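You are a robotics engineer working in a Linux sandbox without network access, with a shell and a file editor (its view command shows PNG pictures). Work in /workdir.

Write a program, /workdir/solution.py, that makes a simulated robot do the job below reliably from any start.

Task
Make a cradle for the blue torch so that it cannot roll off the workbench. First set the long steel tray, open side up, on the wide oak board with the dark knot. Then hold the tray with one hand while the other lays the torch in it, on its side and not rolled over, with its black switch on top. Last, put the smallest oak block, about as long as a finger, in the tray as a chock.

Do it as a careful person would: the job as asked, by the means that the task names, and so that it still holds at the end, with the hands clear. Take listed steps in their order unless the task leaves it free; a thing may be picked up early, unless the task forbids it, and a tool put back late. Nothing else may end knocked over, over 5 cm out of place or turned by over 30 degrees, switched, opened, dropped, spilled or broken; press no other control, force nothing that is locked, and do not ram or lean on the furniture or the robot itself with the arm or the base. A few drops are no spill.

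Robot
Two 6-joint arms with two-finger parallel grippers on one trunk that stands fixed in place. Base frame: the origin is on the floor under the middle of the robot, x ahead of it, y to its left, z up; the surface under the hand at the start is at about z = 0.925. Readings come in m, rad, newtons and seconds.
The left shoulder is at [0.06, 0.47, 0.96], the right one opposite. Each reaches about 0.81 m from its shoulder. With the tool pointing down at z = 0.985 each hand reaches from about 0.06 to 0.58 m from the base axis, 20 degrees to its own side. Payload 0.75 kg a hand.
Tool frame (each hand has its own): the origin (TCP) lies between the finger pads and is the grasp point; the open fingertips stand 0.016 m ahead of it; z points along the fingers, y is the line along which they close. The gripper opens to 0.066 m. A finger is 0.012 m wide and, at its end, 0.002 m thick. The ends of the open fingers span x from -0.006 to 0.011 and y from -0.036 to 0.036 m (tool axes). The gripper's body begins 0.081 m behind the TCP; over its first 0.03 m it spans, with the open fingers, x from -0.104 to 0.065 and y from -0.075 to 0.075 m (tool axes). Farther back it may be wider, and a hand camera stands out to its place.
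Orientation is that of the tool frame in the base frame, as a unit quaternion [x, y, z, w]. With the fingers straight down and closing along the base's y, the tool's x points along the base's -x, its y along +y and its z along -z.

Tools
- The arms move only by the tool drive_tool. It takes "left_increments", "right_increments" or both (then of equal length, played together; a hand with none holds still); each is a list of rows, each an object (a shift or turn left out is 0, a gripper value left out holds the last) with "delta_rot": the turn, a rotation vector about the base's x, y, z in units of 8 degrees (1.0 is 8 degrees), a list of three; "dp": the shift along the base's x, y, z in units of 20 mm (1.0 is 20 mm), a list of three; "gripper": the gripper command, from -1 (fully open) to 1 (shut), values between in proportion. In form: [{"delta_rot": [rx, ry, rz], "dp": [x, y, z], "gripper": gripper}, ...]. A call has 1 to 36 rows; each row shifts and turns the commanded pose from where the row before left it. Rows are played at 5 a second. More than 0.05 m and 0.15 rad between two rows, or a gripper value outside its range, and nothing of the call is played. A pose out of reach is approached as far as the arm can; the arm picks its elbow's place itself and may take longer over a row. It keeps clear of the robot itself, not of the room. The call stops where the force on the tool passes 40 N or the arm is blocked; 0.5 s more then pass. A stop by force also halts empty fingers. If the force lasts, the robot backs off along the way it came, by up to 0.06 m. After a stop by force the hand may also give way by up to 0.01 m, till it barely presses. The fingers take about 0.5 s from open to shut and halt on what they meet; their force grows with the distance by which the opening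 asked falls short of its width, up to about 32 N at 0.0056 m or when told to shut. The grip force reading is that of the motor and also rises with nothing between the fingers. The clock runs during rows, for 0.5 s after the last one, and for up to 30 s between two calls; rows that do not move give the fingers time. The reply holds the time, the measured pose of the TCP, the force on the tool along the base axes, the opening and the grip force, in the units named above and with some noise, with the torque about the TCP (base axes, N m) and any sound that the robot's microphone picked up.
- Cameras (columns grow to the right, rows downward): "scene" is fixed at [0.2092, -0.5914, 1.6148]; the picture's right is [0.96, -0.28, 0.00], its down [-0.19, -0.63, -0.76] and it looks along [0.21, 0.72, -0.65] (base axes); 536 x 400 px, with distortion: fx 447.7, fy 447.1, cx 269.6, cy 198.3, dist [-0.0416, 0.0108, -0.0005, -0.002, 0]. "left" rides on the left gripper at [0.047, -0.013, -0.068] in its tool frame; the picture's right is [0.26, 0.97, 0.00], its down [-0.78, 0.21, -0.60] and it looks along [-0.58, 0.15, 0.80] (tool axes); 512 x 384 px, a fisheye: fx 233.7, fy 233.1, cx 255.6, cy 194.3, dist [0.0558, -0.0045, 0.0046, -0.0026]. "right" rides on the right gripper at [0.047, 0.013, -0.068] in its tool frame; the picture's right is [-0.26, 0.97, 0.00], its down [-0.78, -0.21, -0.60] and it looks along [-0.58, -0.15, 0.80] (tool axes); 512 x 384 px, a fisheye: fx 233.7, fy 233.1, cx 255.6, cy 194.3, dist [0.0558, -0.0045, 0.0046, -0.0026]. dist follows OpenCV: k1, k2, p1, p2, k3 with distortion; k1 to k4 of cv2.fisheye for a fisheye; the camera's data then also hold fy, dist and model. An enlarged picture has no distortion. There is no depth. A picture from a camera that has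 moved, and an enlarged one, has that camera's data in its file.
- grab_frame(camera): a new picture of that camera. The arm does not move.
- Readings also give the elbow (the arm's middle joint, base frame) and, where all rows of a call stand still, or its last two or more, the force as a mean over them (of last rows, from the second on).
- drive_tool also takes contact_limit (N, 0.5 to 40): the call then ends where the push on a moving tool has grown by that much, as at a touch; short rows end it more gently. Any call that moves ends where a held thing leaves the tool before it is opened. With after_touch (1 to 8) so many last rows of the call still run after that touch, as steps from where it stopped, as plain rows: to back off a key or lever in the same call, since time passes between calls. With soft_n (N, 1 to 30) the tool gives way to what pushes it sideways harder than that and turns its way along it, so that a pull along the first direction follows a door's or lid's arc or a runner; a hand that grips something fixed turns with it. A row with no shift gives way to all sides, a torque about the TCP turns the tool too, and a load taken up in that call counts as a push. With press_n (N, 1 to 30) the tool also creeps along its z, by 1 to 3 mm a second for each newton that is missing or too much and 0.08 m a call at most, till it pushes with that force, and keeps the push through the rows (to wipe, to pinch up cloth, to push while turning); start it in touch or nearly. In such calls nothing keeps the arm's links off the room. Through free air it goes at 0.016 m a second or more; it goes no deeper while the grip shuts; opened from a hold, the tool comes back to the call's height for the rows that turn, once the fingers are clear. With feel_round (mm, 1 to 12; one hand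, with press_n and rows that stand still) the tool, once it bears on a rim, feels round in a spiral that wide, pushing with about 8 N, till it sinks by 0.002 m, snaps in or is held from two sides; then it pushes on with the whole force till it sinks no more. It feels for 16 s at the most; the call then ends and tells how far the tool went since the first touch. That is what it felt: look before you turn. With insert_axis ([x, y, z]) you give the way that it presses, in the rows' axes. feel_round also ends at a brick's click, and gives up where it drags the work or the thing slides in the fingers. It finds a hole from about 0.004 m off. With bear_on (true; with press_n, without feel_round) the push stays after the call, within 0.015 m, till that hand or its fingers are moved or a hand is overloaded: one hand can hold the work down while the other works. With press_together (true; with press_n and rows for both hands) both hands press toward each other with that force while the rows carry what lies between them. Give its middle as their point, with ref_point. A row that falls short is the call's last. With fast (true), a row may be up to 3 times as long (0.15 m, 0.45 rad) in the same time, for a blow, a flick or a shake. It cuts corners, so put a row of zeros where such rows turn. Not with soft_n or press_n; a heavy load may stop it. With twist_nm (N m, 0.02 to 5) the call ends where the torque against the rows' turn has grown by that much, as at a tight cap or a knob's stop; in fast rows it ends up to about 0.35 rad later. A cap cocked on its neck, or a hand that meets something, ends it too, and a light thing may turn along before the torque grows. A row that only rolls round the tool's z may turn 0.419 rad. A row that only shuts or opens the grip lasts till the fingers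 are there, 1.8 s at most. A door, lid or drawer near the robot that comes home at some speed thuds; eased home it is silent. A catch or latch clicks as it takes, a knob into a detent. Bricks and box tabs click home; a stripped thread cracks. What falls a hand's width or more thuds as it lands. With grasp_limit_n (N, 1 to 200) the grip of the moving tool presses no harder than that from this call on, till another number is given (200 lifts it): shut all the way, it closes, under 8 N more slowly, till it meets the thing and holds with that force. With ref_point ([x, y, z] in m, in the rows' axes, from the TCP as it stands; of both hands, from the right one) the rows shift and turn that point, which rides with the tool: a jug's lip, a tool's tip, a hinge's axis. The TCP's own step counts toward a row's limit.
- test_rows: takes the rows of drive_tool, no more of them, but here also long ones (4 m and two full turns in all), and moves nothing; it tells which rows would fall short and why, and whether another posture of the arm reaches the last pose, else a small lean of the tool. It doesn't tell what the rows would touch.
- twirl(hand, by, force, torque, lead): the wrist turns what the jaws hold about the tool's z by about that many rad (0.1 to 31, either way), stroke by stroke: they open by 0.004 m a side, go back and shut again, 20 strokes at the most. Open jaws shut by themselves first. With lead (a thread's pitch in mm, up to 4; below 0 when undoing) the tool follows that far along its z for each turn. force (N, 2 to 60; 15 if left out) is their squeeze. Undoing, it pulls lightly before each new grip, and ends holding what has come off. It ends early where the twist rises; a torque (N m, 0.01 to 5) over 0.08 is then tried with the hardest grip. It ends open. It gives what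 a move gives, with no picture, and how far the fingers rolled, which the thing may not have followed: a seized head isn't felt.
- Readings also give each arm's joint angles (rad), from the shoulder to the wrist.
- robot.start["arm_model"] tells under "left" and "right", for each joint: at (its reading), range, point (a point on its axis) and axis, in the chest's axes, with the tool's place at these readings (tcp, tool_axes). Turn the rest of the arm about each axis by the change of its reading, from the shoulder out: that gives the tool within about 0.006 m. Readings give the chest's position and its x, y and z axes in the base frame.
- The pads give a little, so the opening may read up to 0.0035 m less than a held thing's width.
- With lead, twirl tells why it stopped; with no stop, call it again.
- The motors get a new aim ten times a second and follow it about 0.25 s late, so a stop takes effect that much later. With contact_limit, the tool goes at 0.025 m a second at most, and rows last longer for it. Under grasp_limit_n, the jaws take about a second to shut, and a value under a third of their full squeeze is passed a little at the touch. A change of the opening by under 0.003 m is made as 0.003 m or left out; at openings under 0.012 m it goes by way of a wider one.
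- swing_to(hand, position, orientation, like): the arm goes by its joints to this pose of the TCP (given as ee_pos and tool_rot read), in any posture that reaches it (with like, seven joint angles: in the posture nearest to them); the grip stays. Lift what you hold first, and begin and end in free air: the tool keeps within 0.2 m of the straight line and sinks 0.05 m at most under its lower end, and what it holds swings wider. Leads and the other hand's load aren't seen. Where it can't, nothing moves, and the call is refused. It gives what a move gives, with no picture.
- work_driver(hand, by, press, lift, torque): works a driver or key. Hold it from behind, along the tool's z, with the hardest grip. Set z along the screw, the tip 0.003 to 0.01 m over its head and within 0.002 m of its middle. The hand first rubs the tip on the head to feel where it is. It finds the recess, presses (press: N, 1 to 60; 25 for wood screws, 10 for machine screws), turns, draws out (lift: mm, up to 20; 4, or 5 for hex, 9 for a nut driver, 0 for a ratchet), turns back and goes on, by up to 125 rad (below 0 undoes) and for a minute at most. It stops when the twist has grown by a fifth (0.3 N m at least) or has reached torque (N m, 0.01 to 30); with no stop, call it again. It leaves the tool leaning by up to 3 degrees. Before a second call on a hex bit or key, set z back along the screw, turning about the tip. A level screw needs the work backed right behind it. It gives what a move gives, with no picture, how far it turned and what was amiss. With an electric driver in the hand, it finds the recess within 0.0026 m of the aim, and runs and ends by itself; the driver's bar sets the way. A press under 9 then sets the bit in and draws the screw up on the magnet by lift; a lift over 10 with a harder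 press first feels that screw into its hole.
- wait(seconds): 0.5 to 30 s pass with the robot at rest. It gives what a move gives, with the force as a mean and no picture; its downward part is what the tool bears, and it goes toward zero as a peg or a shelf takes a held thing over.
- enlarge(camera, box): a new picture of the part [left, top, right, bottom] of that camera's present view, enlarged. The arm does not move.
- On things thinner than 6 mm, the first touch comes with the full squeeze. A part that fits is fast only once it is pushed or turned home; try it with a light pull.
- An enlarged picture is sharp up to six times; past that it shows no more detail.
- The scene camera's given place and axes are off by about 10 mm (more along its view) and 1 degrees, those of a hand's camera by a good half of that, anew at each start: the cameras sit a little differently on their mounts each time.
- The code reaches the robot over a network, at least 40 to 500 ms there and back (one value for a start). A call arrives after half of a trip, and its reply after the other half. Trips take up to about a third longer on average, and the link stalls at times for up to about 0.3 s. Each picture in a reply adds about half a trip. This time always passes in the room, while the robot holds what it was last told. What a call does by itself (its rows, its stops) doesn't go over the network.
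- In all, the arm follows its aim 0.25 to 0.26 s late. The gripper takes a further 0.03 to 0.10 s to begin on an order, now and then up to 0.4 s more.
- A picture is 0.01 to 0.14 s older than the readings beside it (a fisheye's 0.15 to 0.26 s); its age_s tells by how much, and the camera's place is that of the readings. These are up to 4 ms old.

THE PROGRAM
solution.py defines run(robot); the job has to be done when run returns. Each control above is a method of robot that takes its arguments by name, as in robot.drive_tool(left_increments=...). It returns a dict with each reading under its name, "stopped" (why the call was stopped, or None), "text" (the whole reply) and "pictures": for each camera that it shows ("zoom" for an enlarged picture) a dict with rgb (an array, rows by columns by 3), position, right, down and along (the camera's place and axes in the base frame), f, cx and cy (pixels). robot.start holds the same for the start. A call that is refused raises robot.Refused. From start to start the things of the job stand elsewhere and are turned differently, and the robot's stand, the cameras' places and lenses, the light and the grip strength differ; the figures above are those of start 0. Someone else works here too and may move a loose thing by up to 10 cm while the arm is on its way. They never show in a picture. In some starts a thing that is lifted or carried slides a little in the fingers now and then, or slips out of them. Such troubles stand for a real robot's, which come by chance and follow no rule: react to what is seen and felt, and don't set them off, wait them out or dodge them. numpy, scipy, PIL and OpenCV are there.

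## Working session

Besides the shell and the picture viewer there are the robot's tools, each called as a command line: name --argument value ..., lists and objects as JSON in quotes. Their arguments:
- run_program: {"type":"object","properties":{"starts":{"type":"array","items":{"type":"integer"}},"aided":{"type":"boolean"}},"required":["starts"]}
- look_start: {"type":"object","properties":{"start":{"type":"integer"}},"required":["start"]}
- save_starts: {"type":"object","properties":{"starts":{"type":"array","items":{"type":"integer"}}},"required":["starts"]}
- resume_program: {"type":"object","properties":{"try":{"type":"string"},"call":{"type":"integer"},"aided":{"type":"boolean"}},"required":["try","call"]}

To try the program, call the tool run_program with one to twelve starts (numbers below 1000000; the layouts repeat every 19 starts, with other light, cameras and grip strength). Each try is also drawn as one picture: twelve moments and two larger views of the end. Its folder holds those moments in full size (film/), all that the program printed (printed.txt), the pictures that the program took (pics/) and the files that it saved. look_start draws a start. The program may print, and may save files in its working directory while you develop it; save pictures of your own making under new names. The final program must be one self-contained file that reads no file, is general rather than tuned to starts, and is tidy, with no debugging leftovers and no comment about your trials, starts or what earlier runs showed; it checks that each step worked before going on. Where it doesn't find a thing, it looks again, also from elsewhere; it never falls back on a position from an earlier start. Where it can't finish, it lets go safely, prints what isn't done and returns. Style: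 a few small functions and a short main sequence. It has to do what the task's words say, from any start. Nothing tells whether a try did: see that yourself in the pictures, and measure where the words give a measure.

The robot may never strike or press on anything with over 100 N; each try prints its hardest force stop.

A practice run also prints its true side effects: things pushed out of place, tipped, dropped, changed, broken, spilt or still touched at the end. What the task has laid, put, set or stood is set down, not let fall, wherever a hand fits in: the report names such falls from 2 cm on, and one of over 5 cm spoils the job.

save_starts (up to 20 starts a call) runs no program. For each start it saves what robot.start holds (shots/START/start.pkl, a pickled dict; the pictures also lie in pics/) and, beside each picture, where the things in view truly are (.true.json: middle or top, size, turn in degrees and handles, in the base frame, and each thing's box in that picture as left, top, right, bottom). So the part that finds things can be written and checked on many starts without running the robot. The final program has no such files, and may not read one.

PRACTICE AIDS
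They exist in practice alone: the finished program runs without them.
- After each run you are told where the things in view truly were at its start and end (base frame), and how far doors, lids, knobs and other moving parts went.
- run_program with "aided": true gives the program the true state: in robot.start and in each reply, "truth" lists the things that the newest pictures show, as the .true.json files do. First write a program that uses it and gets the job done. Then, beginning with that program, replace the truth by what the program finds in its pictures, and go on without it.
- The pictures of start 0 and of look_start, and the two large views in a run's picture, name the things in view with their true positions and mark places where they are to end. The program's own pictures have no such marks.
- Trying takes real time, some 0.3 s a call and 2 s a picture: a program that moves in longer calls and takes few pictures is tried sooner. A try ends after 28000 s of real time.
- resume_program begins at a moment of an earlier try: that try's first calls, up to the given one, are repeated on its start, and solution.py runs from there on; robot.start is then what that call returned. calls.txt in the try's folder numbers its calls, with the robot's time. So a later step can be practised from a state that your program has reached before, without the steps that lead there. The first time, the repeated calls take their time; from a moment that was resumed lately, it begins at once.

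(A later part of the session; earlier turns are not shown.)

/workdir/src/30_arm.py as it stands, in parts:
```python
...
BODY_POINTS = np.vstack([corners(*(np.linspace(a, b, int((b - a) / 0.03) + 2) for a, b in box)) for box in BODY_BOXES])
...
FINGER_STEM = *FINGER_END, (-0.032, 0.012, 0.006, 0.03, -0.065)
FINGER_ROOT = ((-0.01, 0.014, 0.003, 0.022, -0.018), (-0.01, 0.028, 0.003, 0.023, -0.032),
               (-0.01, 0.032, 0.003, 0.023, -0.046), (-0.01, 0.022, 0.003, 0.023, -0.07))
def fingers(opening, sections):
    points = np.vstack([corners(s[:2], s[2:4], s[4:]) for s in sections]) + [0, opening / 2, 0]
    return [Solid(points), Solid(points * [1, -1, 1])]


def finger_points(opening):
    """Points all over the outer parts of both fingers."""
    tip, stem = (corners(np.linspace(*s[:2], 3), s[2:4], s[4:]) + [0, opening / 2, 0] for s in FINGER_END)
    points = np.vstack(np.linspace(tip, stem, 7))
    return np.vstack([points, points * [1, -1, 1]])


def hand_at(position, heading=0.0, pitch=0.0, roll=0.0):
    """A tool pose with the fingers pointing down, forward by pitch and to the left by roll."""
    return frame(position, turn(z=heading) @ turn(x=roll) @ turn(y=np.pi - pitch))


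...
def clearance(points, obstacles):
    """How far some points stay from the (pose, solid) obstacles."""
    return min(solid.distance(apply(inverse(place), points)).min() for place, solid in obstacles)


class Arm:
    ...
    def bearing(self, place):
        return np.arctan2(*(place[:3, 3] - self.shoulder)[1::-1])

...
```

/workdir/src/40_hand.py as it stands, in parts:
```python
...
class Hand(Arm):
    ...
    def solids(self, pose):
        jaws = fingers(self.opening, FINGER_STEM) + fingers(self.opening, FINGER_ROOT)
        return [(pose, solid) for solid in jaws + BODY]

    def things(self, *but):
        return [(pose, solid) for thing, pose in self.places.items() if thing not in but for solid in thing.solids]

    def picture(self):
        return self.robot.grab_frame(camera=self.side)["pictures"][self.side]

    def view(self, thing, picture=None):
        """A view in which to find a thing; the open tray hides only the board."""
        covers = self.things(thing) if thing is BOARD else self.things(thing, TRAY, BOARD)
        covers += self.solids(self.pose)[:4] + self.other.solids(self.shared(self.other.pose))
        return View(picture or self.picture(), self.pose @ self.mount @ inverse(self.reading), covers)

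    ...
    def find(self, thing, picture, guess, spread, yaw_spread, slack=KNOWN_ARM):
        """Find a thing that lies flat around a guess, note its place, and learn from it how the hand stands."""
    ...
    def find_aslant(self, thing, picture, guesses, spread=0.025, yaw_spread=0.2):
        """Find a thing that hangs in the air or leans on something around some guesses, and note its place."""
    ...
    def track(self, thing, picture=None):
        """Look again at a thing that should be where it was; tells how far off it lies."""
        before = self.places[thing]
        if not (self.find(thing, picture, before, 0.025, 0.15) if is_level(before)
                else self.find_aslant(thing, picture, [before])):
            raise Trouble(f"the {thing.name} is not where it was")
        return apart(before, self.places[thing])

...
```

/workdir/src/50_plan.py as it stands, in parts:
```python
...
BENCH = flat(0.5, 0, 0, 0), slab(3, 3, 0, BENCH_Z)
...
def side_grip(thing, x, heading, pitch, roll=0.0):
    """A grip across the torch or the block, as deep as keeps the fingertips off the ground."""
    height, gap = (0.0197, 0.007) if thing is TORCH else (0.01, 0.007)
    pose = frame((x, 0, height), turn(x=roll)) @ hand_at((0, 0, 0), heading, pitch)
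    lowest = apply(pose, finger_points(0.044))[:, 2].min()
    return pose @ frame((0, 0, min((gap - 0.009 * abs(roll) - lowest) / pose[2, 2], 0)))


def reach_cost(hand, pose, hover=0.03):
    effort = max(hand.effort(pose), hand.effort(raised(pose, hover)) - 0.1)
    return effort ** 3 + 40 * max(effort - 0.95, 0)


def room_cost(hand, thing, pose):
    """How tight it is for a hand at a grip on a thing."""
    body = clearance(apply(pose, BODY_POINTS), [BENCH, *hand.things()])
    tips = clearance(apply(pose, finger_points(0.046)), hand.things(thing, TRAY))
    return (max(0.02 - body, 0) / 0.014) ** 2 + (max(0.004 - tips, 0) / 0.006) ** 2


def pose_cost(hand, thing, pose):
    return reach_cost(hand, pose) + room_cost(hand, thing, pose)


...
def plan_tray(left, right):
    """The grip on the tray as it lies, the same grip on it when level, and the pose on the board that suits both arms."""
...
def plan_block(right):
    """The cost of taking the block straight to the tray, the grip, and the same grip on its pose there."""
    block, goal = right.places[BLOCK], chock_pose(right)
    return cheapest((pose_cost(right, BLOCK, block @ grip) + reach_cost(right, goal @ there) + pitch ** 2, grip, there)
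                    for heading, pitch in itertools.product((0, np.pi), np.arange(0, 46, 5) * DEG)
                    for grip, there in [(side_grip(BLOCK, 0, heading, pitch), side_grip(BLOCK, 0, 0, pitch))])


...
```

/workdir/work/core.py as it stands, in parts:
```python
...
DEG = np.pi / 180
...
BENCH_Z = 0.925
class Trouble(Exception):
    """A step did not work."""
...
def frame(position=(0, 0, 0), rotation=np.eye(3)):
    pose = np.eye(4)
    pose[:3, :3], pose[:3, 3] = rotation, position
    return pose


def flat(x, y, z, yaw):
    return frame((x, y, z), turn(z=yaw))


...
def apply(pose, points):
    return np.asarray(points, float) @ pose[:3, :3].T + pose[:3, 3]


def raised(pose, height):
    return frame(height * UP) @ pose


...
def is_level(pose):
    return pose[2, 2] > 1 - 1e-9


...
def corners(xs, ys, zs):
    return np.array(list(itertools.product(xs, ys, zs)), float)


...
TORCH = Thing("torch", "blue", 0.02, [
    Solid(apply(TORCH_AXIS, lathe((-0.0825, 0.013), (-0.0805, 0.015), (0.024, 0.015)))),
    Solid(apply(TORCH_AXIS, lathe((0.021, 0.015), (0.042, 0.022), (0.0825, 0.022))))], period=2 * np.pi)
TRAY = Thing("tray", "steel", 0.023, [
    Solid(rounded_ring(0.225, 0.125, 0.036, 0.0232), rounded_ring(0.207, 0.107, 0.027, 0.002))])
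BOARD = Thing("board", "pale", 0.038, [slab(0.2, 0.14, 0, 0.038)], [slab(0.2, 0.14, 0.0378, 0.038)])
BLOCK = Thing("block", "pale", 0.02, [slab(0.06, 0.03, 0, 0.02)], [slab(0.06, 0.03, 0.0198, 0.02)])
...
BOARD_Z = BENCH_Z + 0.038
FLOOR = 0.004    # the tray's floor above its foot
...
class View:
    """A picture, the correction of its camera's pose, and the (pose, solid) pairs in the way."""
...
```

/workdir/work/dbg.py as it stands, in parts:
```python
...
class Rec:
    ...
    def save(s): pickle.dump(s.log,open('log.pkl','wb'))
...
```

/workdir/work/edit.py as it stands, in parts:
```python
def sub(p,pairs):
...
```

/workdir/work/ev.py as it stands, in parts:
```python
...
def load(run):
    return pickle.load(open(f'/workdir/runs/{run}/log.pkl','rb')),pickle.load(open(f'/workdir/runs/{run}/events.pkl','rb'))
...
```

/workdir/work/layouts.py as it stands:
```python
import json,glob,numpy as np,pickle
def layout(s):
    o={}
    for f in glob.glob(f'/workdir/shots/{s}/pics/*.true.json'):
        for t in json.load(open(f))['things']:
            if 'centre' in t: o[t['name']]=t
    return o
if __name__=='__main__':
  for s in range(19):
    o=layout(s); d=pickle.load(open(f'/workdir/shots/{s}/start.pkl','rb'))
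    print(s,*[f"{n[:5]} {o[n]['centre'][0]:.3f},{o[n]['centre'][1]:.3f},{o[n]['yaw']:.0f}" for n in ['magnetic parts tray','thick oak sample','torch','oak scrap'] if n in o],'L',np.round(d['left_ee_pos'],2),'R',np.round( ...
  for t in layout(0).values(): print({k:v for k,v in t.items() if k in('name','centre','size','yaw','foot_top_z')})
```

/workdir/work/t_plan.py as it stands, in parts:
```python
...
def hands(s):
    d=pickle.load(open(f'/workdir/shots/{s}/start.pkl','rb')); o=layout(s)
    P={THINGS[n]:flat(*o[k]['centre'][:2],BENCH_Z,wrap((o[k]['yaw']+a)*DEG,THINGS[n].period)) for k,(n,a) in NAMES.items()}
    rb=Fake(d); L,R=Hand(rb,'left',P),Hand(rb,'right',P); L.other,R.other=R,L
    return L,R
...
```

View /workdir/runs/017_start60/film.png

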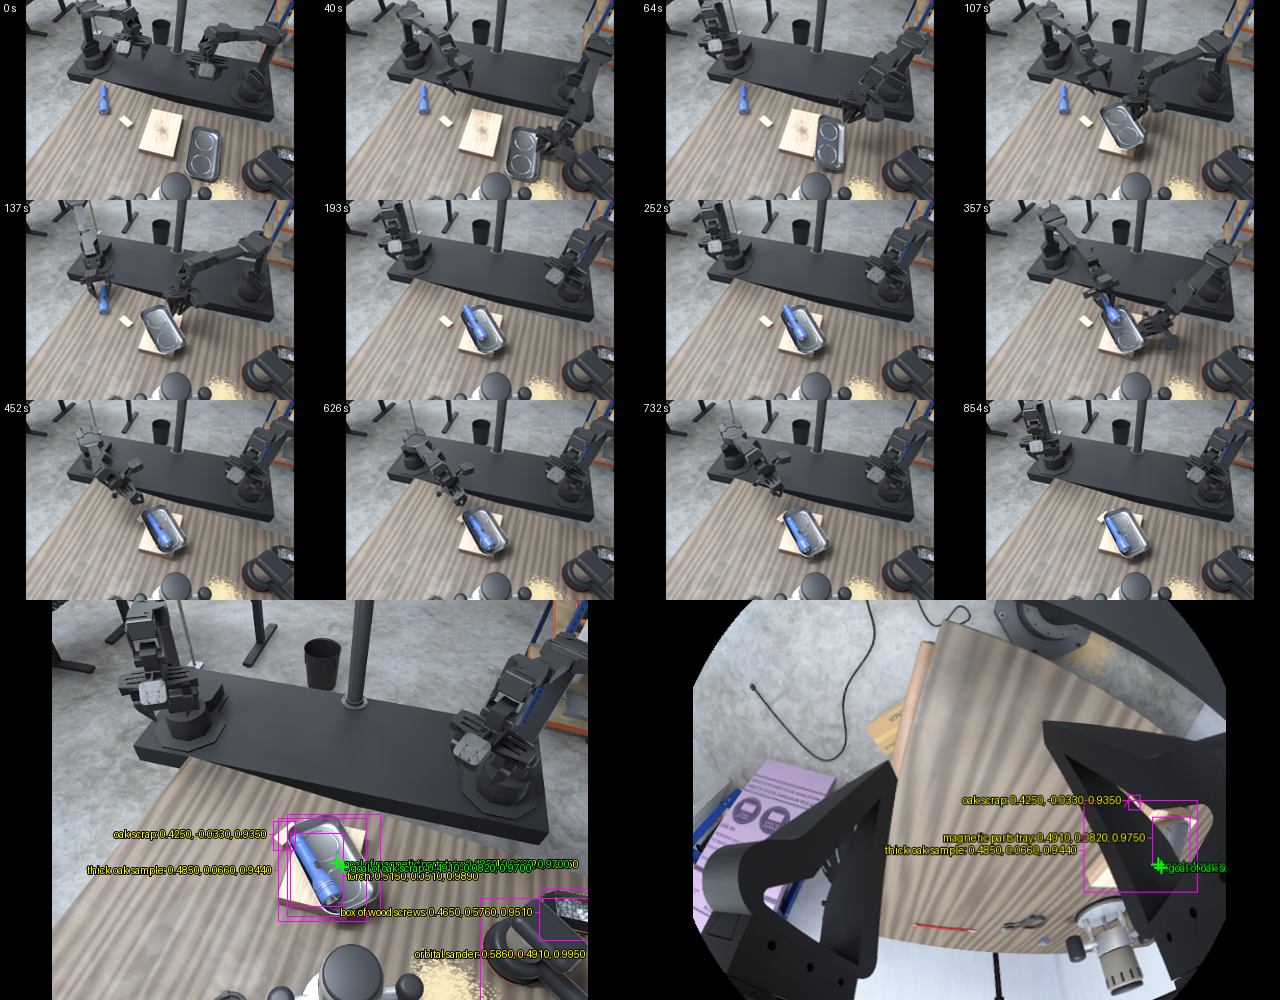

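```bash
cd /workdir; cut -c1-150 runs/017_start61/trace.txt | grep -v "bearings\|still\| down \| l find\|find board\|r find tray" | sed -n 1,120p; echo; cut -c1-150 runs/017_start62/trace.txt | grep -v "bearings\|still\| down \| l find\|find board\|r find tray" | sed -n 1,90p
```

```text
[13] plan tray x0 hd-0 p15 r-20 (0.454,0.061,z0.963 y40 r0 p-0) off [0. 0.]
[23] l clasp tray 0.0025 rel [ 0.8 59.7 22.2] x1 hd0 p15 r-20
DROP tray 0.42
[27] TROUBLE play the tray slipped out of the fingers
Trying again: the tray slipped out of the fingers.
[35] HOLD 0 of 0
[37] l aslant tray (0.497,0.171,z0.948 y14 r-16 p6)  m0.90 s0.96 st1.1 T(0.493,0.173,z0.922 y16 t16)
[39] plan tray x0 hd-0 p15 r-4 (0.454,0.061,z0.963 y40 r0 p-0) off [0. 0.]
[42] l aslant tray (0.498,0.173,z0.948 y14 r-16 p6) guess (0.497,0.171,z0.948 y14 r-16 p6) m0.50 s1.00 st0.1 T(0.493,0.173,z0.922 y16 t16)
[44] l aslant tray (0.499,0.173,z0.948 y14 r-15 p7) guess (0.498,0.173,z0.948 y14 r-16 p6) m0.42 s1.00 st0.2 T(0.493,0.173,z0.922 y16 t16)
[50] l clasp tray 0.0053 rel [ 0.2 60.8 22.7] x0 hd-0 p15 r-5
[53] r aslant tray (0.429,0.071,z1.003 y40 r-0 p2) guess (0.428,0.074,z0.998 y40 r1 p-0) m0.66 s0.76 st0.8 T(0.442,0.059,z1.001 y39 t1)
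[64] HOLD 1 of 1
[66] r find torch (0.393,-0.166,z0.925 y-103 r0 p0) m0.84 s0.96 st0.3 T(0.405,-0.176,z0.925 y-104 t0)
[66] roll -6
[66] plan torch c1.0 x0 x3 hd0 p35 r12 hold x50 hd-0 p-10 r-20
[69] r find torch (0.390,-0.174,z0.925 y-103 r0 p0) m0.39 s0.98 st0.3 T(0.405,-0.176,z0.925 y-104 t0)
[71] r find torch (0.390,-0.175,z0.925 y-104 r0 p0) m0.74 s1.00 st0.9 T(0.405,-0.176,z0.925 y-104 t0)
[75] r clasp torch 0.0281 rel [ 3.3 -0.3 26.6] x3 hd-1 p35 r7
[86] l clasp tray 0.0031 rel [48.6 60.1 24. ] x49 hd0 p-10 r-20
DROP torch 0.70
[90] TROUBLE play the torch slipped out of the fingers
Trying again: the torch slipped out of the fingers.
[102] HOLD 1 of 1
[104] r find torch (0.368,-0.131,z0.925 y-0 r0 p-0) m1.00 s1.00 st0.2 T(0.381,-0.141,z0.903 y2 t143)
[104] roll None
[106] r find torch (0.367,-0.122,z0.925 y-0 r0 p-0) m0.99 s0.99 st1.2 T(0.381,-0.141,z0.903 y2 t143)
[106] roll None
[108] r find torch (0.375,-0.138,z0.925 y-0 r0 p-0) m0.96 s0.96 st1.3 T(0.381,-0.141,z0.903 y2 t143)
[108] roll None
[108] plan torch c392.8 x-12 x-29 hd-0 p51 r0 hold x30 hd-0 p0 r-20
[108] plan regrip x-20 hd-0 p0 r30 -> x-20 hd-0 p0 r-30
[108] handy (0.420,-0.139,z0.925 y58 r0 p-0)
[111] r find torch (0.368,-0.131,z0.925 y-0 r0 p-0) m0.89 s1.00 st0.1 T(0.381,-0.141,z0.903 y2 t143)
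[113] r find torch (0.369,-0.130,z0.925 y0 r0 p-0) m0.91 s0.95 st0.2 T(0.381,-0.141,z0.903 y2 t143)
[118] r clasp torch 0.0291 rel [-21.9  -7.1  35.7] x-22 hd-1 p-1 r29
[121] r aslant torch NO guess (0.414,-0.145,z0.984 y58 r2 p1)  T(0.429,-0.156,z0.947 y52 t94)
[131] r find torch (0.416,-0.136,z0.925 y58 r0 p-0) m0.82 s1.00 st0.2 T(0.429,-0.148,z0.910 y61 t108)
[131] roll None
[134] r find torch (0.413,-0.127,z0.925 y58 r0 p-0) m0.96 s0.96 st0.7 T(0.429,-0.148,z0.910 y61 t108)
[134] roll 108
[134] plan torch c104.9 x-8 x0 hd-3 p39 r0 hold x70 hd-0 p-10 r-20
[134] plan regrip x-20 hd-0 p0 r30 -> x-20 hd-0 p0 r-30
[134] handy (0.413,-0.127,z0.925 y59 r0 p-0)
[137] r find torch (0.414,-0.136,z0.925 y58 r0 p-0) m0.84 s1.00 st0.0 T(0.429,-0.148,z0.910 y61 t108)
[140] r find torch (0.415,-0.135,z0.925 y58 r0 p-0) m0.93 s0.99 st0.3 T(0.429,-0.148,z0.910 y61 t108)
[148] r clasp torch 0.0293 rel [-22.7  -2.6  35.8] x-23 hd-0 p-1 r30
[151] r aslant torch (0.407,-0.124,z0.968 y60 r3 p3) guess (0.410,-0.127,z0.970 y59 r2 p2) m0.51 s0.82 st0.4 T(0.420,-0.133,z0.951 y59 t49)
[164] r find torch (0.406,-0.125,z0.925 y60 r0 p-0) m0.80 s1.00 st0.2 T(0.419,-0.136,z0.915 y61 t36)
[164] roll 37
[164] plan torch c7.5 x0 x-0 hd-2 p36 r0 hold x70 hd-0 p-10 r-20
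[164] plan regrip x8 hd-0 p0 r18 -> x8 hd-0 p0 r-18
[164] handy (0.406,-0.125,z0.925 y60 r0 p-0)
[167] r find torch (0.406,-0.125,z0.925 y60 r0 p-0) m0.95 s0.99 st0.1 T(0.419,-0.136,z0.915 y61 t36)
[170] r find torch (0.406,-0.124,z0.925 y60 r0 p-0) m0.90 s0.99 st0.3 T(0.419,-0.136,z0.915 y61 t36)
[176] r clasp torch 0.0280 rel [ 6.8 -1.8 26.7] x7 hd0 p-0 r18
   STOP 177 stopped in row 6 (right hand): the held thing left the tool; the commanded pose is now the measured one
[177] TROUBLE play the torch slipped out of the fingers
Trying again: the torch slipped out of the fingers.
[186] HOLD 1 of 1
[188] r find torch (0.379,-0.139,z0.925 y66 r0 p-0) m0.96 s0.96 st0.1 T(0.388,-0.146,z0.914 y63 t36)
[188] roll -38
[188] plan torch c4.0 x-12 x-17 hd2 p26 r12 hold x70 hd-0 p0 r-20
[188] plan regrip x8 hd-0 p0 r-19 -> x8 hd-0 p0 r19
[188] handy (0.420,-0.139,z0.925 y28 r0 p-0)
[191] r find torch (0.380,-0.137,z0.925 y65 r0 p-0) m0.64 s0.95 st0.2 T(0.388,-0.146,z0.914 y63 t36)
[193] r find torch (0.379,-0.139,z0.925 y65 r0 p-0) m0.56 s0.87 st0.5 T(0.388,-0.146,z0.914 y63 t36)
[197] r clasp torch 0.0279 rel [ 7.6  2.5 26.6] x8 hd-0 p0 r-19
   STOP 198 stopped in row 6 (right hand): the held thing left the tool; the commanded pose is now the measured one
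[198] TROUBLE play the torch slipped out of the fingers
Trying again: the torch slipped out of the fingers.
[207] HOLD 1 of 1
[209] r find torch (0.389,-0.152,z0.925 y67 r0 p-0) m1.00 s1.00 st0.4 T(0.399,-0.161,z0.925 y66 t0)
[209] roll -1
[209] plan torch c0.4 x0 x2 hd0 p45 r12 hold x70 hd-0 p0 r-20
[213] r find torch (0.390,-0.146,z0.925 y67 r0 p-0) m0.59 s0.97 st0.4 T(0.399,-0.161,z0.925 y66 t0)
[215] r find torch (0.390,-0.146,z0.925 y67 r0 p-0) m0.71 s0.99 st0.7 T(0.399,-0.161,z0.925 y66 t0)
[219] r clasp torch 0.0281 rel [ 1.4 -0.7 25.7] x1 hd0 p45 r11
[230] l clasp tray 0.0029 rel [69.8 60.8 20.8] x70 hd0 p-0 r-20
[234] r aslant torch (0.446,0.058,z1.011 y41 r-1 p0) guess (0.442,0.057,z1.010 y42 r-0 p1) m0.46 s0.82 st0.3 T(0.451,0.042,z1.010 y41 t1)
[248] r find torch (0.437,0.051,z0.967 y43 r0 p-0) m0.97 s0.97 st0.7 T(0.453,0.043,z0.967 y42 t0)
[248] roll -6
[248] HOLD 2 of 2
[250] r find block (0.640,-0.196,z0.925 y-4 r0 p-0) m0.70 s0.70 st0.2 T(0.650,-0.211,z0.925 y-5 t0)
[250] plan block c0.5 x-12 hd-0 p40 r0
[253] r find block (0.641,-0.196,z0.925 y-5 r0 p-0) m0.66 s1.00 st0.2 T(0.650,-0.211,z0.925 y-5 t0)
[256] r find block (0.642,-0.196,z0.925 y-5 r0 p-0) m0.83 s0.83 st0.1 T(0.650,-0.211,z0.925 y-5 t0)
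[261] r clasp block 0.0288 rel [-11.5  -1.1  24.3] x-11 hd0 p40 r0
DROP block 0.73
[265] TROUBLE play the block slipped out of the fingers
Trying again: the block slipped out of the fingers.
[274] r find torch (0.437,0.052,z0.967 y43 r0 p-0) m0.92 s0.92 st0.8 T(0.453,0.043,z0.967 y42 t0)
[274] roll -6
[274] HOLD 2 of 2
[276] r find block (0.457,-0.129,z0.925 y71 r0 p-0) m0.68 s0.68 st0.1 EDGE T(0.469,-0.139,z0.925 y70 t90)
[276] plan block c0.4 x-10 hd-0 p35 r0
[279] r find block (0.458,-0.126,z0.925 y70 r0 p-0) m0.88 s0.95 st0.3 EDGE T(0.469,-0.139,z0.925 y70 t90)
[281] r find block NO T(0.517,-0.123,z0.925 y70 t90)
Trying again: the block is not where it was.
[290] r find torch (0.438,0.052,z0.967 y43 r0 p-0) m0.82 s0.82 st0.7 T(0.453,0.043,z0.967 y42 t0)
[290] roll -9
[290] HOLD 2 of 2
[292] r find block (0.504,-0.111,z0.925 y71 r0 p-0) m0.73 s0.73 st0.4 EDGE T(0.517,-0.123,z0.925 y70 t90)
[292] plan block c0.4 x-10 hd-0 p35 r0
[295] r find block (0.504,-0.107,z0.925 y70 r0 p-0) m0.83 s0.97 st0.4 EDGE T(0.517,-0.123,z0.925 y70 t90)
[297] r find block (0.506,-0.108,z0.925 y71 r0 p-0) m0.97 s0.97 st0.7 EDGE T(0.517,-0.123,z0.925 y70 t90)
[301] r clasp block 0.0189 rel [-9.1  0.5 22.7] x-9 hd0 p35 r-0
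[306] r aslant block NO guess (0.382,0.065,z1.013 y41 r0 p-0)  T(0.393,0.054,z1.011 y40 t90)
[315] r find torch (0.437,0.051,z0.967 y43 r0 p-0) m0.73 s0.90 st0.7 T(0.453,0.043,z0.967 y42 t0)
[315] roll -8
[315] r find block (0.376,0.060,z0.967 y41 r0 p-0) m0.93 s1.00 st1.1 EDGE T(0.391,0.052,z0.967 y41 t90)
[315] HOLD 3 of 3

[13] plan tray x0 hd-0 p15 r-20 (0.460,0.053,z0.963 y40 r0 p-0) off [0. 0.]
[22] l clasp tray 0.0028 rel [-0.7 59.2 23.7] x-1 hd-0 p15 r-20
DROP tray 0.42
[28] TROUBLE play the tray slipped out of the fingers
Trying again: the tray slipped out of the fingers.
[36] HOLD 0 of 0
[38] l aslant tray (0.536,0.187,z0.948 y11 r-12 p6)  m0.94 s0.99 st1.4 T(0.530,0.180,z0.923 y11 t13)
[40] plan tray x0 hd-0 p15 r-8 (0.460,0.053,z0.963 y40 r0 p-0) off [0. 0.]
[43] l aslant tray (0.536,0.185,z0.946 y11 r-12 p6) guess (0.536,0.187,z0.948 y11 r-12 p6) m0.54 s0.98 st0.3 T(0.530,0.180,z0.923 y11 t13)
[45] l aslant tray (0.537,0.183,z0.944 y11 r-12 p5) guess (0.536,0.185,z0.946 y11 r-12 p6) m0.45 s1.00 st0.2 T(0.530,0.180,z0.923 y11 t13)
[51] l clasp tray 0.0039 rel [ 1.3 58.4 24. ] x1 hd0 p15 r-9
[55] r aslant tray (0.451,0.049,z0.992 y39 r2 p5) guess (0.446,0.047,z0.991 y40 r2 p-0) m0.71 s0.83 st0.9 T(0.447,0.046,z0.985 y39 t4)
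[65] HOLD 1 of 1
[67] r find torch (0.509,-0.220,z0.925 y-54 r0 p-0) m0.97 s0.97 st0.7 T(0.511,-0.217,z0.925 y-55 t0)
[67] roll -3
[67] plan torch c0.1 x0 x4 hd0 p45 r-0 hold x70 hd-0 p-10 r-20
[70] r find torch (0.510,-0.228,z0.925 y-55 r0 p-0) m0.49 s0.99 st0.4 T(0.511,-0.217,z0.925 y-55 t0)
[72] r find torch (0.512,-0.230,z0.925 y-55 r0 p-0) m0.65 s0.97 st0.8 T(0.511,-0.217,z0.925 y-55 t0)
[76] r clasp torch 0.0281 rel [ 4.  -0.6 23.3] x4 hd-0 p45 r-3
[88] l clasp tray 0.0030 rel [69.5 60.9 23.7] x70 hd0 p-10 r-20
DROP torch 0.88
[93] TROUBLE play the torch slipped out of the fingers
Trying again: the torch slipped out of the fingers.
[105] HOLD 1 of 1
[107] r find torch (0.402,-0.050,z0.967 y55 r0 p-0) m0.66 s0.66 st1.5 T(0.396,-0.050,z0.964 y53 t11)
[107] roll -7
[107] plan torch c0.2 x0 x3 hd0 p35 r12 hold x50 hd-0 p-10 r-20
[107] plan regrip x7 hd-0 p15 r-3 -> x7 hd-0 p15 r3
[107] handy (0.420,-0.166,z0.925 y55 r0 p-0)
[110] r find torch (0.396,-0.056,z0.967 y55 r0 p-0) m0.54 s0.73 st1.7 T(0.396,-0.050,z0.964 y53 t11)
[113] r find torch NO T(0.396,-0.050,z0.964 y53 t11)
Trying again: the torch is not where it was.
[121] HOLD 1 of 1
[123] r find torch NO T(0.396,-0.050,z0.964 y53 t11)
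[123] r aslant torch (0.394,-0.054,z0.975 y54 r0 p10)  m0.92 s0.92 st3.3 T(0.396,-0.050,z0.964 y53 t11)
[123] roll -1
[123] plan torch c0.1 x0 x4 hd0 p45 r-0 hold x70 hd-0 p-10 r-20
[123] plan regrip x5 hd-0 p30 r-1 -> x5 hd-0 p30 r1
[123] handy (0.460,-0.166,z0.925 y52 r0 p-0)
[126] r aslant torch (0.391,-0.059,z0.982 y53 r1 p10) guess (0.394,-0.054,z0.975 y54 r0 p10) m0.62 s0.89 st0.9 T(0.396,-0.050,z0.964 y53 t11)
[129] r aslant torch (0.392,-0.057,z0.982 y53 r2 p11) guess (0.391,-0.059,z0.982 y53 r1 p10) m0.66 s0.86 st0.2 T(0.396,-0.050,z0.964 y53 t11)
[135] r clasp torch 0.0267 rel [ 6.4 -2.3 19.8] x6 hd0 p30 r-1
[138] r aslant torch (0.463,-0.165,z1.024 y55 r3 p4) guess (0.458,-0.166,z1.022 y53 r2 p2) m0.47 s0.80 st0.5 T(0.464,-0.164,z1.017 y55 t6)
[150] r find torch (0.454,-0.171,z0.925 y56 r0 p-0) m0.91 s1.00 st0.7 T(0.456,-0.168,z0.925 y55 t0)
[150] roll -2
[150] plan torch c0.2 x0 x3 hd0 p35 r12 hold x50 hd-0 p-10 r-20
[154] r find torch (0.457,-0.167,z0.925 y56 r0 p-0) m0.63 s0.99 st0.1 T(0.456,-0.168,z0.925 y55 t0)
[156] r find torch (0.457,-0.167,z0.925 y56 r0 p-0) m0.71 s0.97 st0.6 T(0.456,-0.168,z0.925 y55 t0)
[160] r clasp torch 0.0281 rel [ 3.2 -0.3 26.1] x3 hd0 p35 r11
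[171] l clasp tray 0.0032 rel [48.6 61.3 22.3] x49 hd0 p-10 r-20
[175] r aslant torch (0.451,0.022,z1.012 y43 r1 p-0) guess (0.450,0.022,z1.010 y43 r1 p1) m0.44 s0.74 st0.3 T(0.448,0.022,z1.009 y42 t2)
[193] r find torch (0.450,0.015,z0.967 y43 r0 p-0) m0.77 s0.77 st0.5 T(0.452,0.021,z0.967 y41 t0)
[193] roll -6
[193] HOLD 2 of 2
[195] r find block (0.619,-0.277,z0.925 y-26 r0 p-0) m0.75 s0.75 st0.1 T(0.623,-0.274,z0.925 y-26 t0)
[195] plan block c0.3 x-8 hd-0 p30 r0
[198] r find block (0.621,-0.280,z0.925 y-26 r0 p-0) m0.83 s0.94 st0.3 T(0.623,-0.274,z0.925 y-26 t0)
[202] r find block (0.622,-0.280,z0.925 y-26 r0 p-0) m0.94 s0.94 st0.3 T(0.623,-0.274,z0.925 y-26 t0)
[209] r clasp block 0.0290 rel [-8.9  0.1 21.9] x-9 hd0 p30 r0
DROP block 0.79
[213] TROUBLE play the block slipped out of the fingers
Trying again: the block slipped out of the fingers.
[222] r find torch (0.451,0.016,z0.967 y43 r0 p-0) m0.74 s0.74 st0.3 T(0.452,0.021,z0.967 y41 t0)
[222] roll -8
[222] HOLD 2 of 2
[224] r find block (0.358,-0.063,z0.925 y-10 r0 p-0) m0.99 s0.99 st0.3 T(0.361,-0.059,z0.925 y-10 t180)
[224] plan block c0.4 x-10 hd-0 p35 r0
[227] r find block (0.362,-0.066,z0.925 y-11 r0 p-0) m0.72 s0.99 st0.5 T(0.361,-0.059,z0.925 y-10 t180)
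[229] r find block (0.363,-0.065,z0.925 y-11 r0 p-0) m0.94 s0.94 st0.2 T(0.361,-0.059,z0.925 y-10 t180)
   STOP 233 stopped in row 5 (right hand): the force on the tool passed its limit at 40 N (the readings are from after the stop); the commanded pose i
[235] TROUBLE sink the right hand met something on its way down
Trying again: the right hand met something on its way down.
[244] r find torch (0.443,-0.008,z0.967 y35 r0 p-0) m0.76 s0.76 st0.3 T(0.442,-0.005,z0.967 y35 t0)
[244] roll -3
[244] HOLD 2 of 2
[246] r find block (0.359,-0.063,z0.925 y-10 r0 p-0) m0.96 s0.96 st0.3 T(0.361,-0.059,z0.925 y-10 t180)
[246] plan block c0.3 x-7 hd-0 p25 r0
[249] r find block (0.362,-0.065,z0.925 y-11 r0 p-0) m0.84 s0.91 st0.7 T(0.361,-0.059,z0.925 y-10 t180)
[251] r find block (0.362,-0.065,z0.925 y-11 r0 p-0) m0.94 s0.94 st0.4 T(0.361,-0.059,z0.925 y-10 t180)
[256] TROUBLE sink the right hand met something on its way down
Trying again: the right hand met something on its way down.
[265] r find torch (0.441,-0.018,z0.967 y29 r0 p-0) m0.75 s0.75 st0.2 T(0.440,-0.015,z0.967 y29 t0)
[265] roll -4
[265] HOLD 2 of 2
[267] r find block (0.359,-0.064,z0.925 y-11 r0 p-0) m0.90 s0.95 st0.4 T(0.361,-0.059,z0.925 y-11 t180)
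[267] plan block c0.3 x-7 hd-0 p25 r0
[270] r find block (0.362,-0.066,z0.925 y-11 r0 p-0) m0.75 s0.91 st0.6 T(0.361,-0.059,z0.925 y-11 t180)
[272] r find block (0.362,-0.065,z0.925 y-11 r0 p-0) m0.86 s0.92 st0.3 T(0.361,-0.059,z0.925 y-11 t180)
[277] TROUBLE sink the right hand met something on its way down
Trying again: the right hand met something on its way down.
```

```bash
cd /workdir; cat work/t_plan.py; python3 - <<'E'
import json
d=json.load(open('shots/0/pics/000_scene.true.json'))
print(json.dumps(d)[:2500])
E
grep -h "T(" runs/01[3-6]_*/trace.txt | head -0; ls runs | tr '\n' ' '
```

```text
import sys; sys.path.insert(0,'/workdir/work')
from ev import *
from layouts import layout
import time
def hands(s):
    d=pickle.load(open(f'/workdir/shots/{s}/start.pkl','rb')); o=layout(s)
    P={THINGS[n]:flat(*o[k]['centre'][:2],BENCH_Z,wrap((o[k]['yaw']+a)*DEG,THINGS[n].period)) for k,(n,a) in NAMES.items()}
    rb=Fake(d); L,R=Hand(rb,'left',P),Hand(rb,'right',P); L.other,R.other=R,L
    return L,R
def ang(g):
    z=g[:3,2]; y=g[:3,1]
    return f"x{g[0,3]*1000:.0f} z{g[2,3]*1000:.0f} hd{np.arctan2(-y[0],y[1])/DEG:.0f} p{np.arcsin(g[2,0]/np.hypot(g[2,0],g[2,2]))/-DEG:.0f} r{np.arcsin(y[2])/DEG:.0f}"
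if __name__=='__main__':
  for s in map(int,sys.argv[1:] or range(19)):
    L,R=hands(s); t0=time.time()
    g,goal=plan_tray(L,R); B=L.places[BOARD]
    line=f"{s:2d} tray {ang(g)} yaw {yaw_of(goal)/DEG:.0f} (mis {wrap(yaw_of(goal)-yaw_of(B),np.pi)/DEG:.0f}) off {(goal-B)[:2,3]*1000} e {L.effort(raised(L.places[TRAY]@g,.06)):.2f} {L.effort(goal@g):.2f}"
    L.places[TRAY]=R.places[TRAY]=goal
    for _ in range(3):
        c,spot,g,h=plan_torch(L,R,0); u=g
        if c<UNFIT: break
        g,a=plan_regrip(R,TORCH,0); p=handy_pose(R,TORCH,a); line+=f"\n     REGRIP c{c:.1f} {ang(g)} -> {(p-R.places[TORCH])[:2,3]*1000} yaw {yaw_of(R.places[TORCH])/DEG:.0f}->{yaw_of(p)/DEG:.0f}\n     "; R.places[TORCH]=p
    cl=clearance(apply(h,BODY_POINTS),[(raised(spot@u,k),b) for b in BODY for k in(0,.04)])
    line+=f" | torch c{c:.1f} {ang(g)} e {R.effort(R.places[TORCH]@g):.2f} {R.effort(goal@spot@u):.2f} | hold {ang(h)} e {L.effort(goal@h):.2f} cl {cl*1000:.0f}"
    R.places[TORCH]=goal@spot
    for _ in range(3):
        c,g,th=plan_block(R)
        if c<UNFIT: break
        g,a=plan_regrip(R,BLOCK,0); p=handy_pose(R,BLOCK,a); line+=f"\n     REGRIP c{c:.1f} {ang(g)} e {R.effort(R.places[BLOCK]@g):.2f} -> {(p-R.places[BLOCK])[:2,3]*1000} yaw {yaw_of(R.places[BLOCK])/DEG:.0f}->{yaw_of(p)/DEG:.0f}\n     "; R.places[BLOCK]=p
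    line+=f" | block c{c:.1f} {ang(g)} e {R.effort(R.places[BLOCK]@g):.2f} {R.effort(chock_pose(R)@th):.2f} {time.time()-t0:.1f}s"
    print(line)
{"time_s": 0.0, "things": [{"name": "magnetic parts tray", "centre": [0.521, 0.148, 0.937], "size": [0.125, 0.225, 0.024], "yaw": -90.0, "tilt": 0, "foot_top_z": [0.925, 0.949], "box": [254, 166, 357, 216]}, {"name": "thick oak sample", "centre": [0.477, -0.034, 0.944], "size": [0.14, 0.2, 0.038], "yaw": -94.0, "tilt": 0, "foot_top_z": [0.925, 0.963], "box": [260, 212, 377, 292]}, {"name": "torch", "centre": [0.374, -0.212, 0.947], "size": [0.167, 0.044, 0.044], "yaw": -150.0, "tilt": 0, "foot_top_z": [0.925, 0.969], "handles": [[0.394, -0.2, 0.943]], "box": [253, 304, 333, 384]}, {"name": "magnet tray", "top": [0.521, 0.148, 0.929], "size": [0.103, 0.203], "yaw": -90.0}, {"name": "oak scrap", "centre": [0.556, -0.22, 0.935], "size": [0.06, 0.03, 0.02], "yaw": -77.0, "tilt": 0, "foot_top_z": [0.925, 0.945], "box": [378, 301, 416, 339]}, {"name": "box of wood screws", "centre": [0.465, 0.476, 0.951], "size": [0.112, 0.072, 0.052], "yaw": -90.0, "tilt": 0, "foot_top_z": [0.925, 0.977], "box": [228, 101, 263, 139]}, {"name": "long oak offcut", "centre": [0.593, 0.633, 0.944], "size": [0.09, 0.26, 0.038], "yaw": -104.0, "tilt": 0, "foot_top_z": [0.925, 0.963], "box": [229, 77, 316, 103]}, {"name": "orbital sander", "centre": [0.586, 0.391, 0.995], "size": [0.193, 0.125, 0.14], "yaw": 50.0, "tilt": 0, "foot_top_z": [0.925, 1.065], "box": [268, 85, 315, 156]}]}
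002_start14 003_start18 004_start18 007_start18 007_start7 008_start18 009_start18 010_start18 011_start0 011_start1 011_start12 011_start17 011_start2 011_start6 012_start16 012_start8 013_start16 013_start9 014_start0 014_start12 014_start18 014_start9 015_start1 015_start11 015_start17 015_start2 015_start4 015_start6 016_start10 016_start13 016_start14 016_start15 016_start25 016_start29 016_start3 016_start31 016_start36 016_start5 016_start7 016_start8 017_start60 017_start61 017_start62 
```

```bash
cd /workdir/work; python3 - <<'E'
from edit import sub
sub('src/30_arm.py',[(('def finger_points','def hand_at'),'''def finger_points(opening):
    """Points all over both fingers."""
    tip, neck, *rest = (corners(np.linspace(*s[:2], 3), s[2:4], s[4:]) for s in FINGER_STEM + FINGER_ROOT)
    points = np.vstack([*np.linspace(tip, neck, 7), *rest]) + [0, opening / 2, 0]
    return np.vstack([points, points * [1, -1, 1]])


''')])
sub('src/50_plan.py',[(('def room_cost','def pose_cost'),'''def room_cost(hand, thing, pose):
    """How tight it is for a hand on its way down to a grip on a thing."""
    body = clearance(apply(pose, BODY_POINTS), [BENCH, *hand.things()])
    path = apply(pose, finger_points(0.046)) + corners([0], [0], (0, 0.015, 0.03))[:, None]
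    jaws = clearance(path, hand.things(thing, TRAY) if hand.places[thing][2, 3] > BOARD_Z else hand.things(thing))
    return (max(0.02 - body, 0) / 0.014) ** 2 + (max(0.004 - jaws, 0) / 0.004) ** 2


''')])
sub('src/40_hand.py',[(('        before = self.places[thing]\n        if not (self.find','            raise Trouble(f"the {thing.name} is not where'),'''        before, picture = self.places[thing], picture or self.picture()
        if not (is_level(before) and self.find(thing, picture, before, 0.025, 0.15)
                or before[2, 3] != BENCH_Z and self.find_aslant(thing, picture, [before])):
'''),('def view(self, thing, picture=None):','def view(self, thing, picture):'),('View(picture or self.picture(), ','View(picture, ')])
E
python3 build.py; sed -i 's/g,goal=plan_tray/g,_,goal=plan_tray/' t_plan.py; python3 t_plan.py | cut -c1-260
cat > t_near.py <<'E'
from t_plan import *
import multiprocessing as mp
def grips(R,ext):
    out=[]
    for heading,pitch,askew,lean,x in itertools.product((0,np.pi),np.arange(0,46,15)*DEG,np.arange(-25,26,12.5)*DEG,np.arange(-20,21,10)*DEG,(0,-.02,.02) if ext else (0,)):
        g=side_grip(BLOCK,x,heading+askew,pitch,lean); p=R.places[BLOCK]@g
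        rc=reach_cost(R,p)
        if rc<3: out.append(rc+room_cost(R,BLOCK,p))
    return min(out,default=99)
def poke(R):
    out=[]; b=R.places[BLOCK]
    for s,swing,pitch in itertools.product(corners((-.023,0,.023),(-.008,.008),[.02]),np.arange(-90,91,30)*DEG,(0,20*DEG,40*DEG)):
        p=hand_at(apply(b,s),R.bearing(b)+swing,pitch)@frame((0,0,-.016)); rc=reach_cost(R,p)
        path=apply(p,finger_points(0))+corners([0],[0],(0,.015,.03))[:,None]
        if rc<3: out.append(rc+(max(.004-clearance(path,R.things(BLOCK)),0)/.004)**2+(max(.02-clearance(apply(p,BODY_POINTS),[BENCH,*R.things()]),0)/.014)**2)
    return min(out,default=99)
def job(s):
    L,R=hands(s); g,_,goal=plan_tray(L,R); R.places[TRAY]=goal; R.places[TORCH]=goal@flat(0,-.022,FLOOR,3*DEG); B=R.places[BOARD]
    rng=np.random.default_rng(s); res=[]; pts=corners(np.linspace(-.03,.03,7),np.linspace(-.015,.015,3),[.01])
    while len(res)<14:
        p=flat(*(B[:2,3]+rng.uniform([-.14,-.17],[.08,-.02])),BENCH_Z,rng.uniform(-np.pi/2,np.pi/2))
        c=clearance(apply(p,pts),[(B,BOARD.solids[0])])
        if not 0<c<.04: continue
        R.places[BLOCK]=p
        under=clearance(np.vstack([apply(raised(p,h),pts) for h in (.03,.04,.05)]),[(goal,TRAY.solids[0])])
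        res.append((c*1000,under*1000,plan_block(R)[0],grips(R,0),grips(R,1),poke(R)))
    return res
if __name__=='__main__':
    r=np.vstack(mp.Pool(8).map(job,range(19))); np.save('near.npy',r)
    for name,m in (('all',r[:,0]>0),('under',r[:,1]<0),('free',r[:,1]>=0)):
        print(name,m.sum(),[(r[m,k]<3).mean().round(2) for k in (2,3,4,5)])
E
nproc; time python3 t_near.py
```

```text
 0 tray x0 z24 hd-0 p15 r-20 yaw 50 (mis 54) off [-11.4   9.2] e 0.00 0.65
     REGRIP c3.4 x8 z23 hd180 p0 r0 -> [ 46. -32.] yaw -150->-13
      | torch c0.0 x5 z24 hd-0 p35 r0 e 0.00 0.03 | hold x70 z24 hd-0 p-20 r-20 e 0.22 cl 32 | block c0.5 x7 z25 hd180 p25 r0 e 0.62 0.00 2.4s
 1 tray x0 z24 hd-0 p15 r-20 yaw 30 (mis 26) off [-12.   -0.8] e 0.00 0.00 | torch c0.0 x2 z26 hd0 p45 r12 e 0.00 0.65 | hold x70 z24 hd-0 p10 r-20 e 0.04 cl 32
     REGRIP c27.1 x10 z27 hd167 p32 r-10 e 0.71 -> [-146.  -46.] yaw -74->-28
      | block c0.8 x-13 z23 hd-0 p45 r0 e 0.00 0.49 4.4s
 2 tray x0 z24 hd-0 p15 r-20 yaw 50 (mis -43) off [0. 0.] e 0.00 0.47 | torch c0.0 x5 z24 hd-0 p35 r0 e 0.00 0.00 | hold x70 z24 hd-0 p-20 r-20 e 0.00 cl 32 | block c0.2 x-7 z25 hd-0 p25 r0 e 0.21 0.00 0.9s
 3 tray x0 z24 hd-0 p15 r-20 yaw 40 (mis 40) off [0. 0.] e 0.00 0.00 | torch c1.7 x-5 z27 hd0 p35 r12 e 0.83 0.87 | hold x70 z24 hd-0 p0 r-20 e 0.00 cl 36 | block c0.6 x-12 z24 hd-0 p40 r0 e 0.41 0.24 2.6s
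 4 tray x0 z24 hd-0 p15 r-20 yaw 40 (mis 48) off [0. 0.] e 0.00 0.00 | torch c1.2 x3 z27 hd0 p35 r12 e 0.70 0.68 | hold x50 z24 hd-0 p-10 r-20 e 0.00 cl 33 | block c0.5 x-12 z24 hd-0 p40 r0 e 0.24 0.01 1.7s
 5 tray x0 z24 hd-0 p15 r-20 yaw 40 (mis 56) off [0. 0.] e 0.00 0.00 | torch c0.1 x4 z23 hd-0 p45 r0 e 0.13 0.18 | hold x70 z24 hd-0 p-10 r-20 e 0.00 cl 39 | block c0.4 x-10 z24 hd-0 p35 r0 e 0.13 0.12 1.6s
 6 tray x0 z24 hd-0 p15 r-20 yaw 50 (mis -42) off [ -8.  -12.3] e 0.00 0.01
     REGRIP c10.0 x8 z23 hd180 p0 r0 -> [ 46. -76.] yaw -73->-3
      | torch c0.0 x-4 z23 hd-0 p45 r0 e 0.00 0.57 | hold x70 z24 hd-0 p0 r-20 e 0.00 cl 33 | block c0.5 x-12 z24 hd-0 p40 r0 e 0.00 0.15 3.9s
 7 tray x0 z24 hd-0 p15 r-20 yaw 40 (mis 49) off [0. 0.] e 0.00 0.00 | torch c0.1 x4 z23 hd-0 p45 r0 e 0.00 0.30 | hold x70 z24 hd-0 p-10 r-20 e 0.21 cl 39 | block c0.4 x-10 z24 hd-0 p35 r0 e 0.06 0.26 1.8s
 8 tray x0 z24 hd-0 p15 r-20 yaw 50 (mis 35) off [0. 0.] e 0.00 0.45 | torch c0.0 x5 z24 hd-0 p35 r0 e 0.00 0.12 | hold x70 z24 hd-0 p-20 r-20 e 0.05 cl 32 | block c0.2 x-5 z24 hd-0 p20 r0 e 0.11 0.27 1.4s
 9 tray x0 z24 hd-0 p15 r-20 yaw 40 (mis 30) off [0. 0.] e 0.00 0.00 | torch c0.1 x4 z23 hd-0 p45 r0 e 0.06 0.18 | hold x70 z24 hd-0 p-10 r-20 e 0.29 cl 39 | block c0.4 x-10 z24 hd-0 p35 r0 e 0.00 0.12 1.7s
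10 tray x0 z24 hd-0 p15 r-20 yaw 50 (mis -25) off [ -3.1 -11.6] e 0.00 0.09 | torch c0.7 x2 z26 hd0 p45 r12 e 0.60 0.71 | hold x70 z24 hd-0 p0 r-20 e 0.00 cl 34 | block c0.5 x-12 z24 hd-0 p40 r0 e 0.17 0.13 2.0s
11 tray x0 z24 hd-0 p15 r-20 yaw 50 (mis 26) off [-17.8  10.5] e 0.00 0.81 | torch c0.4 x5 z24 hd-0 p35 r0 e 0.75 0.14 | hold x70 z24 hd-0 p-20 r-20 e 0.41 cl 32
     REGRIP c15.5 x-16 z25 hd-13 p47 r-10 e 0.28 -> [0. 0.] yaw 77->2
      | block c0.5 x-10 z24 hd-0 p35 r0 e 0.39 0.00 3.9s
12 tray x0 z24 hd-0 p25 r-20 yaw 30 (mis -55) off [-13.6  37.3] e 0.00 0.74 | torch c0.7 x-5 z27 hd0 p35 r12 e 0.88 0.00 | hold x70 z24 hd-0 p30 r-20 e 0.87 cl 21 | block c0.3 x-7 z25 hd-0 p25 r0 e 0.00 0.34 2.4s
13 tray x0 z24 hd-0 p15 r-20 yaw 40 (mis -1) off [0. 0.] e 0.00 0.00 | torch c0.3 x4 z23 hd-0 p45 r0 e 0.58 0.43 | hold x70 z24 hd-0 p-10 r-20 e 0.13 cl 39 | block c0.5 x-12 z24 hd-0 p40 r0 e 0.00 0.11 1.4s
14 tray x0 z24 hd-0 p15 r-20 yaw 40 (mis 56) off [0. 0.] e 0.00 0.00 | torch c0.6 x3 z27 hd0 p35 r12 e 0.35 0.62 | hold x50 z24 hd-0 p-10 r-20 e 0.00 cl 33
     REGRIP c45.9 x9 z26 hd155 p34 r-9 e 0.64 -> [-176.  -27.] yaw -73->-30
      | block c0.4 x-10 z24 hd-0 p35 r0 e 0.00 0.20 2.7s
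15 tray x0 z24 hd-0 p15 r-20 yaw 40 (mis 50) off [-10.4  10.4] e 0.00 0.60 | torch c0.0 x4 z27 hd0 p25 r12 e 0.00 0.28 | hold x70 z24 hd-0 p0 r-20 e 0.56 cl 28
     REGRIP c31.9 x-11 z28 hd13 p35 r20 e 0.54 -> [-129.  -29.] yaw -37->27
      | block c0.1 x-5 z24 hd-0 p20 r0 e 0.00 0.01 3.1s
16 tray x0 z24 hd-0 p15 r-20 yaw 40 (mis 26) off [-2.   8.2] e 0.00 0.43 | torch c0.0 x4 z27 hd0 p25 r12 e 0.08 0.26 | hold x70 z24 hd-0 p-10 r-20 e 0.44 cl 32 | block c0.2 x-7 z25 hd-0 p25 r0 e 0.11 0.00 1.9s
17 tray x0 z24 hd-0 p15 r-20 yaw 30 (mis 30) off [-12.   -8.4] e 0.00 0.00 | torch c1.2 x-16 z23 hd-0 p45 r0 e 0.57 0.83 | hold x50 z24 hd-0 p0 r-20 e 0.25 cl 31 | block c1.5 x-13 z23 hd-0 p45 r0 e 0.67 0.76 5.8s
18 tray x0 z24 hd-0 p15 r-20 yaw 40 (mis 52) off [0. 0.] e 0.00 0.00 | torch c0.1 x4 z23 hd-0 p45 r0 e 0.25 0.40 | hold x70 z24 hd-0 p-10 r-20 e 0.03 cl 39
     REGRIP c49.7 x15 z25 hd155 p49 r-9 e 0.41 -> [-174.  -89.] yaw -66->-23
      | block c0.5 x-10 z24 hd-0 p35 r0 e 0.00 0.38 3.1s
2
all 266 [np.float64(0.68), np.float64(0.98), np.float64(0.99), np.float64(1.0)]
under 78 [np.float64(0.6), np.float64(0.94), np.float64(0.97), np.float64(1.0)]
free 188 [np.float64(0.71), np.float64(0.99), np.float64(0.99), np.float64(1.0)]
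real	4m42.682s
user	7m18.832s
sys	1m43.315s
```

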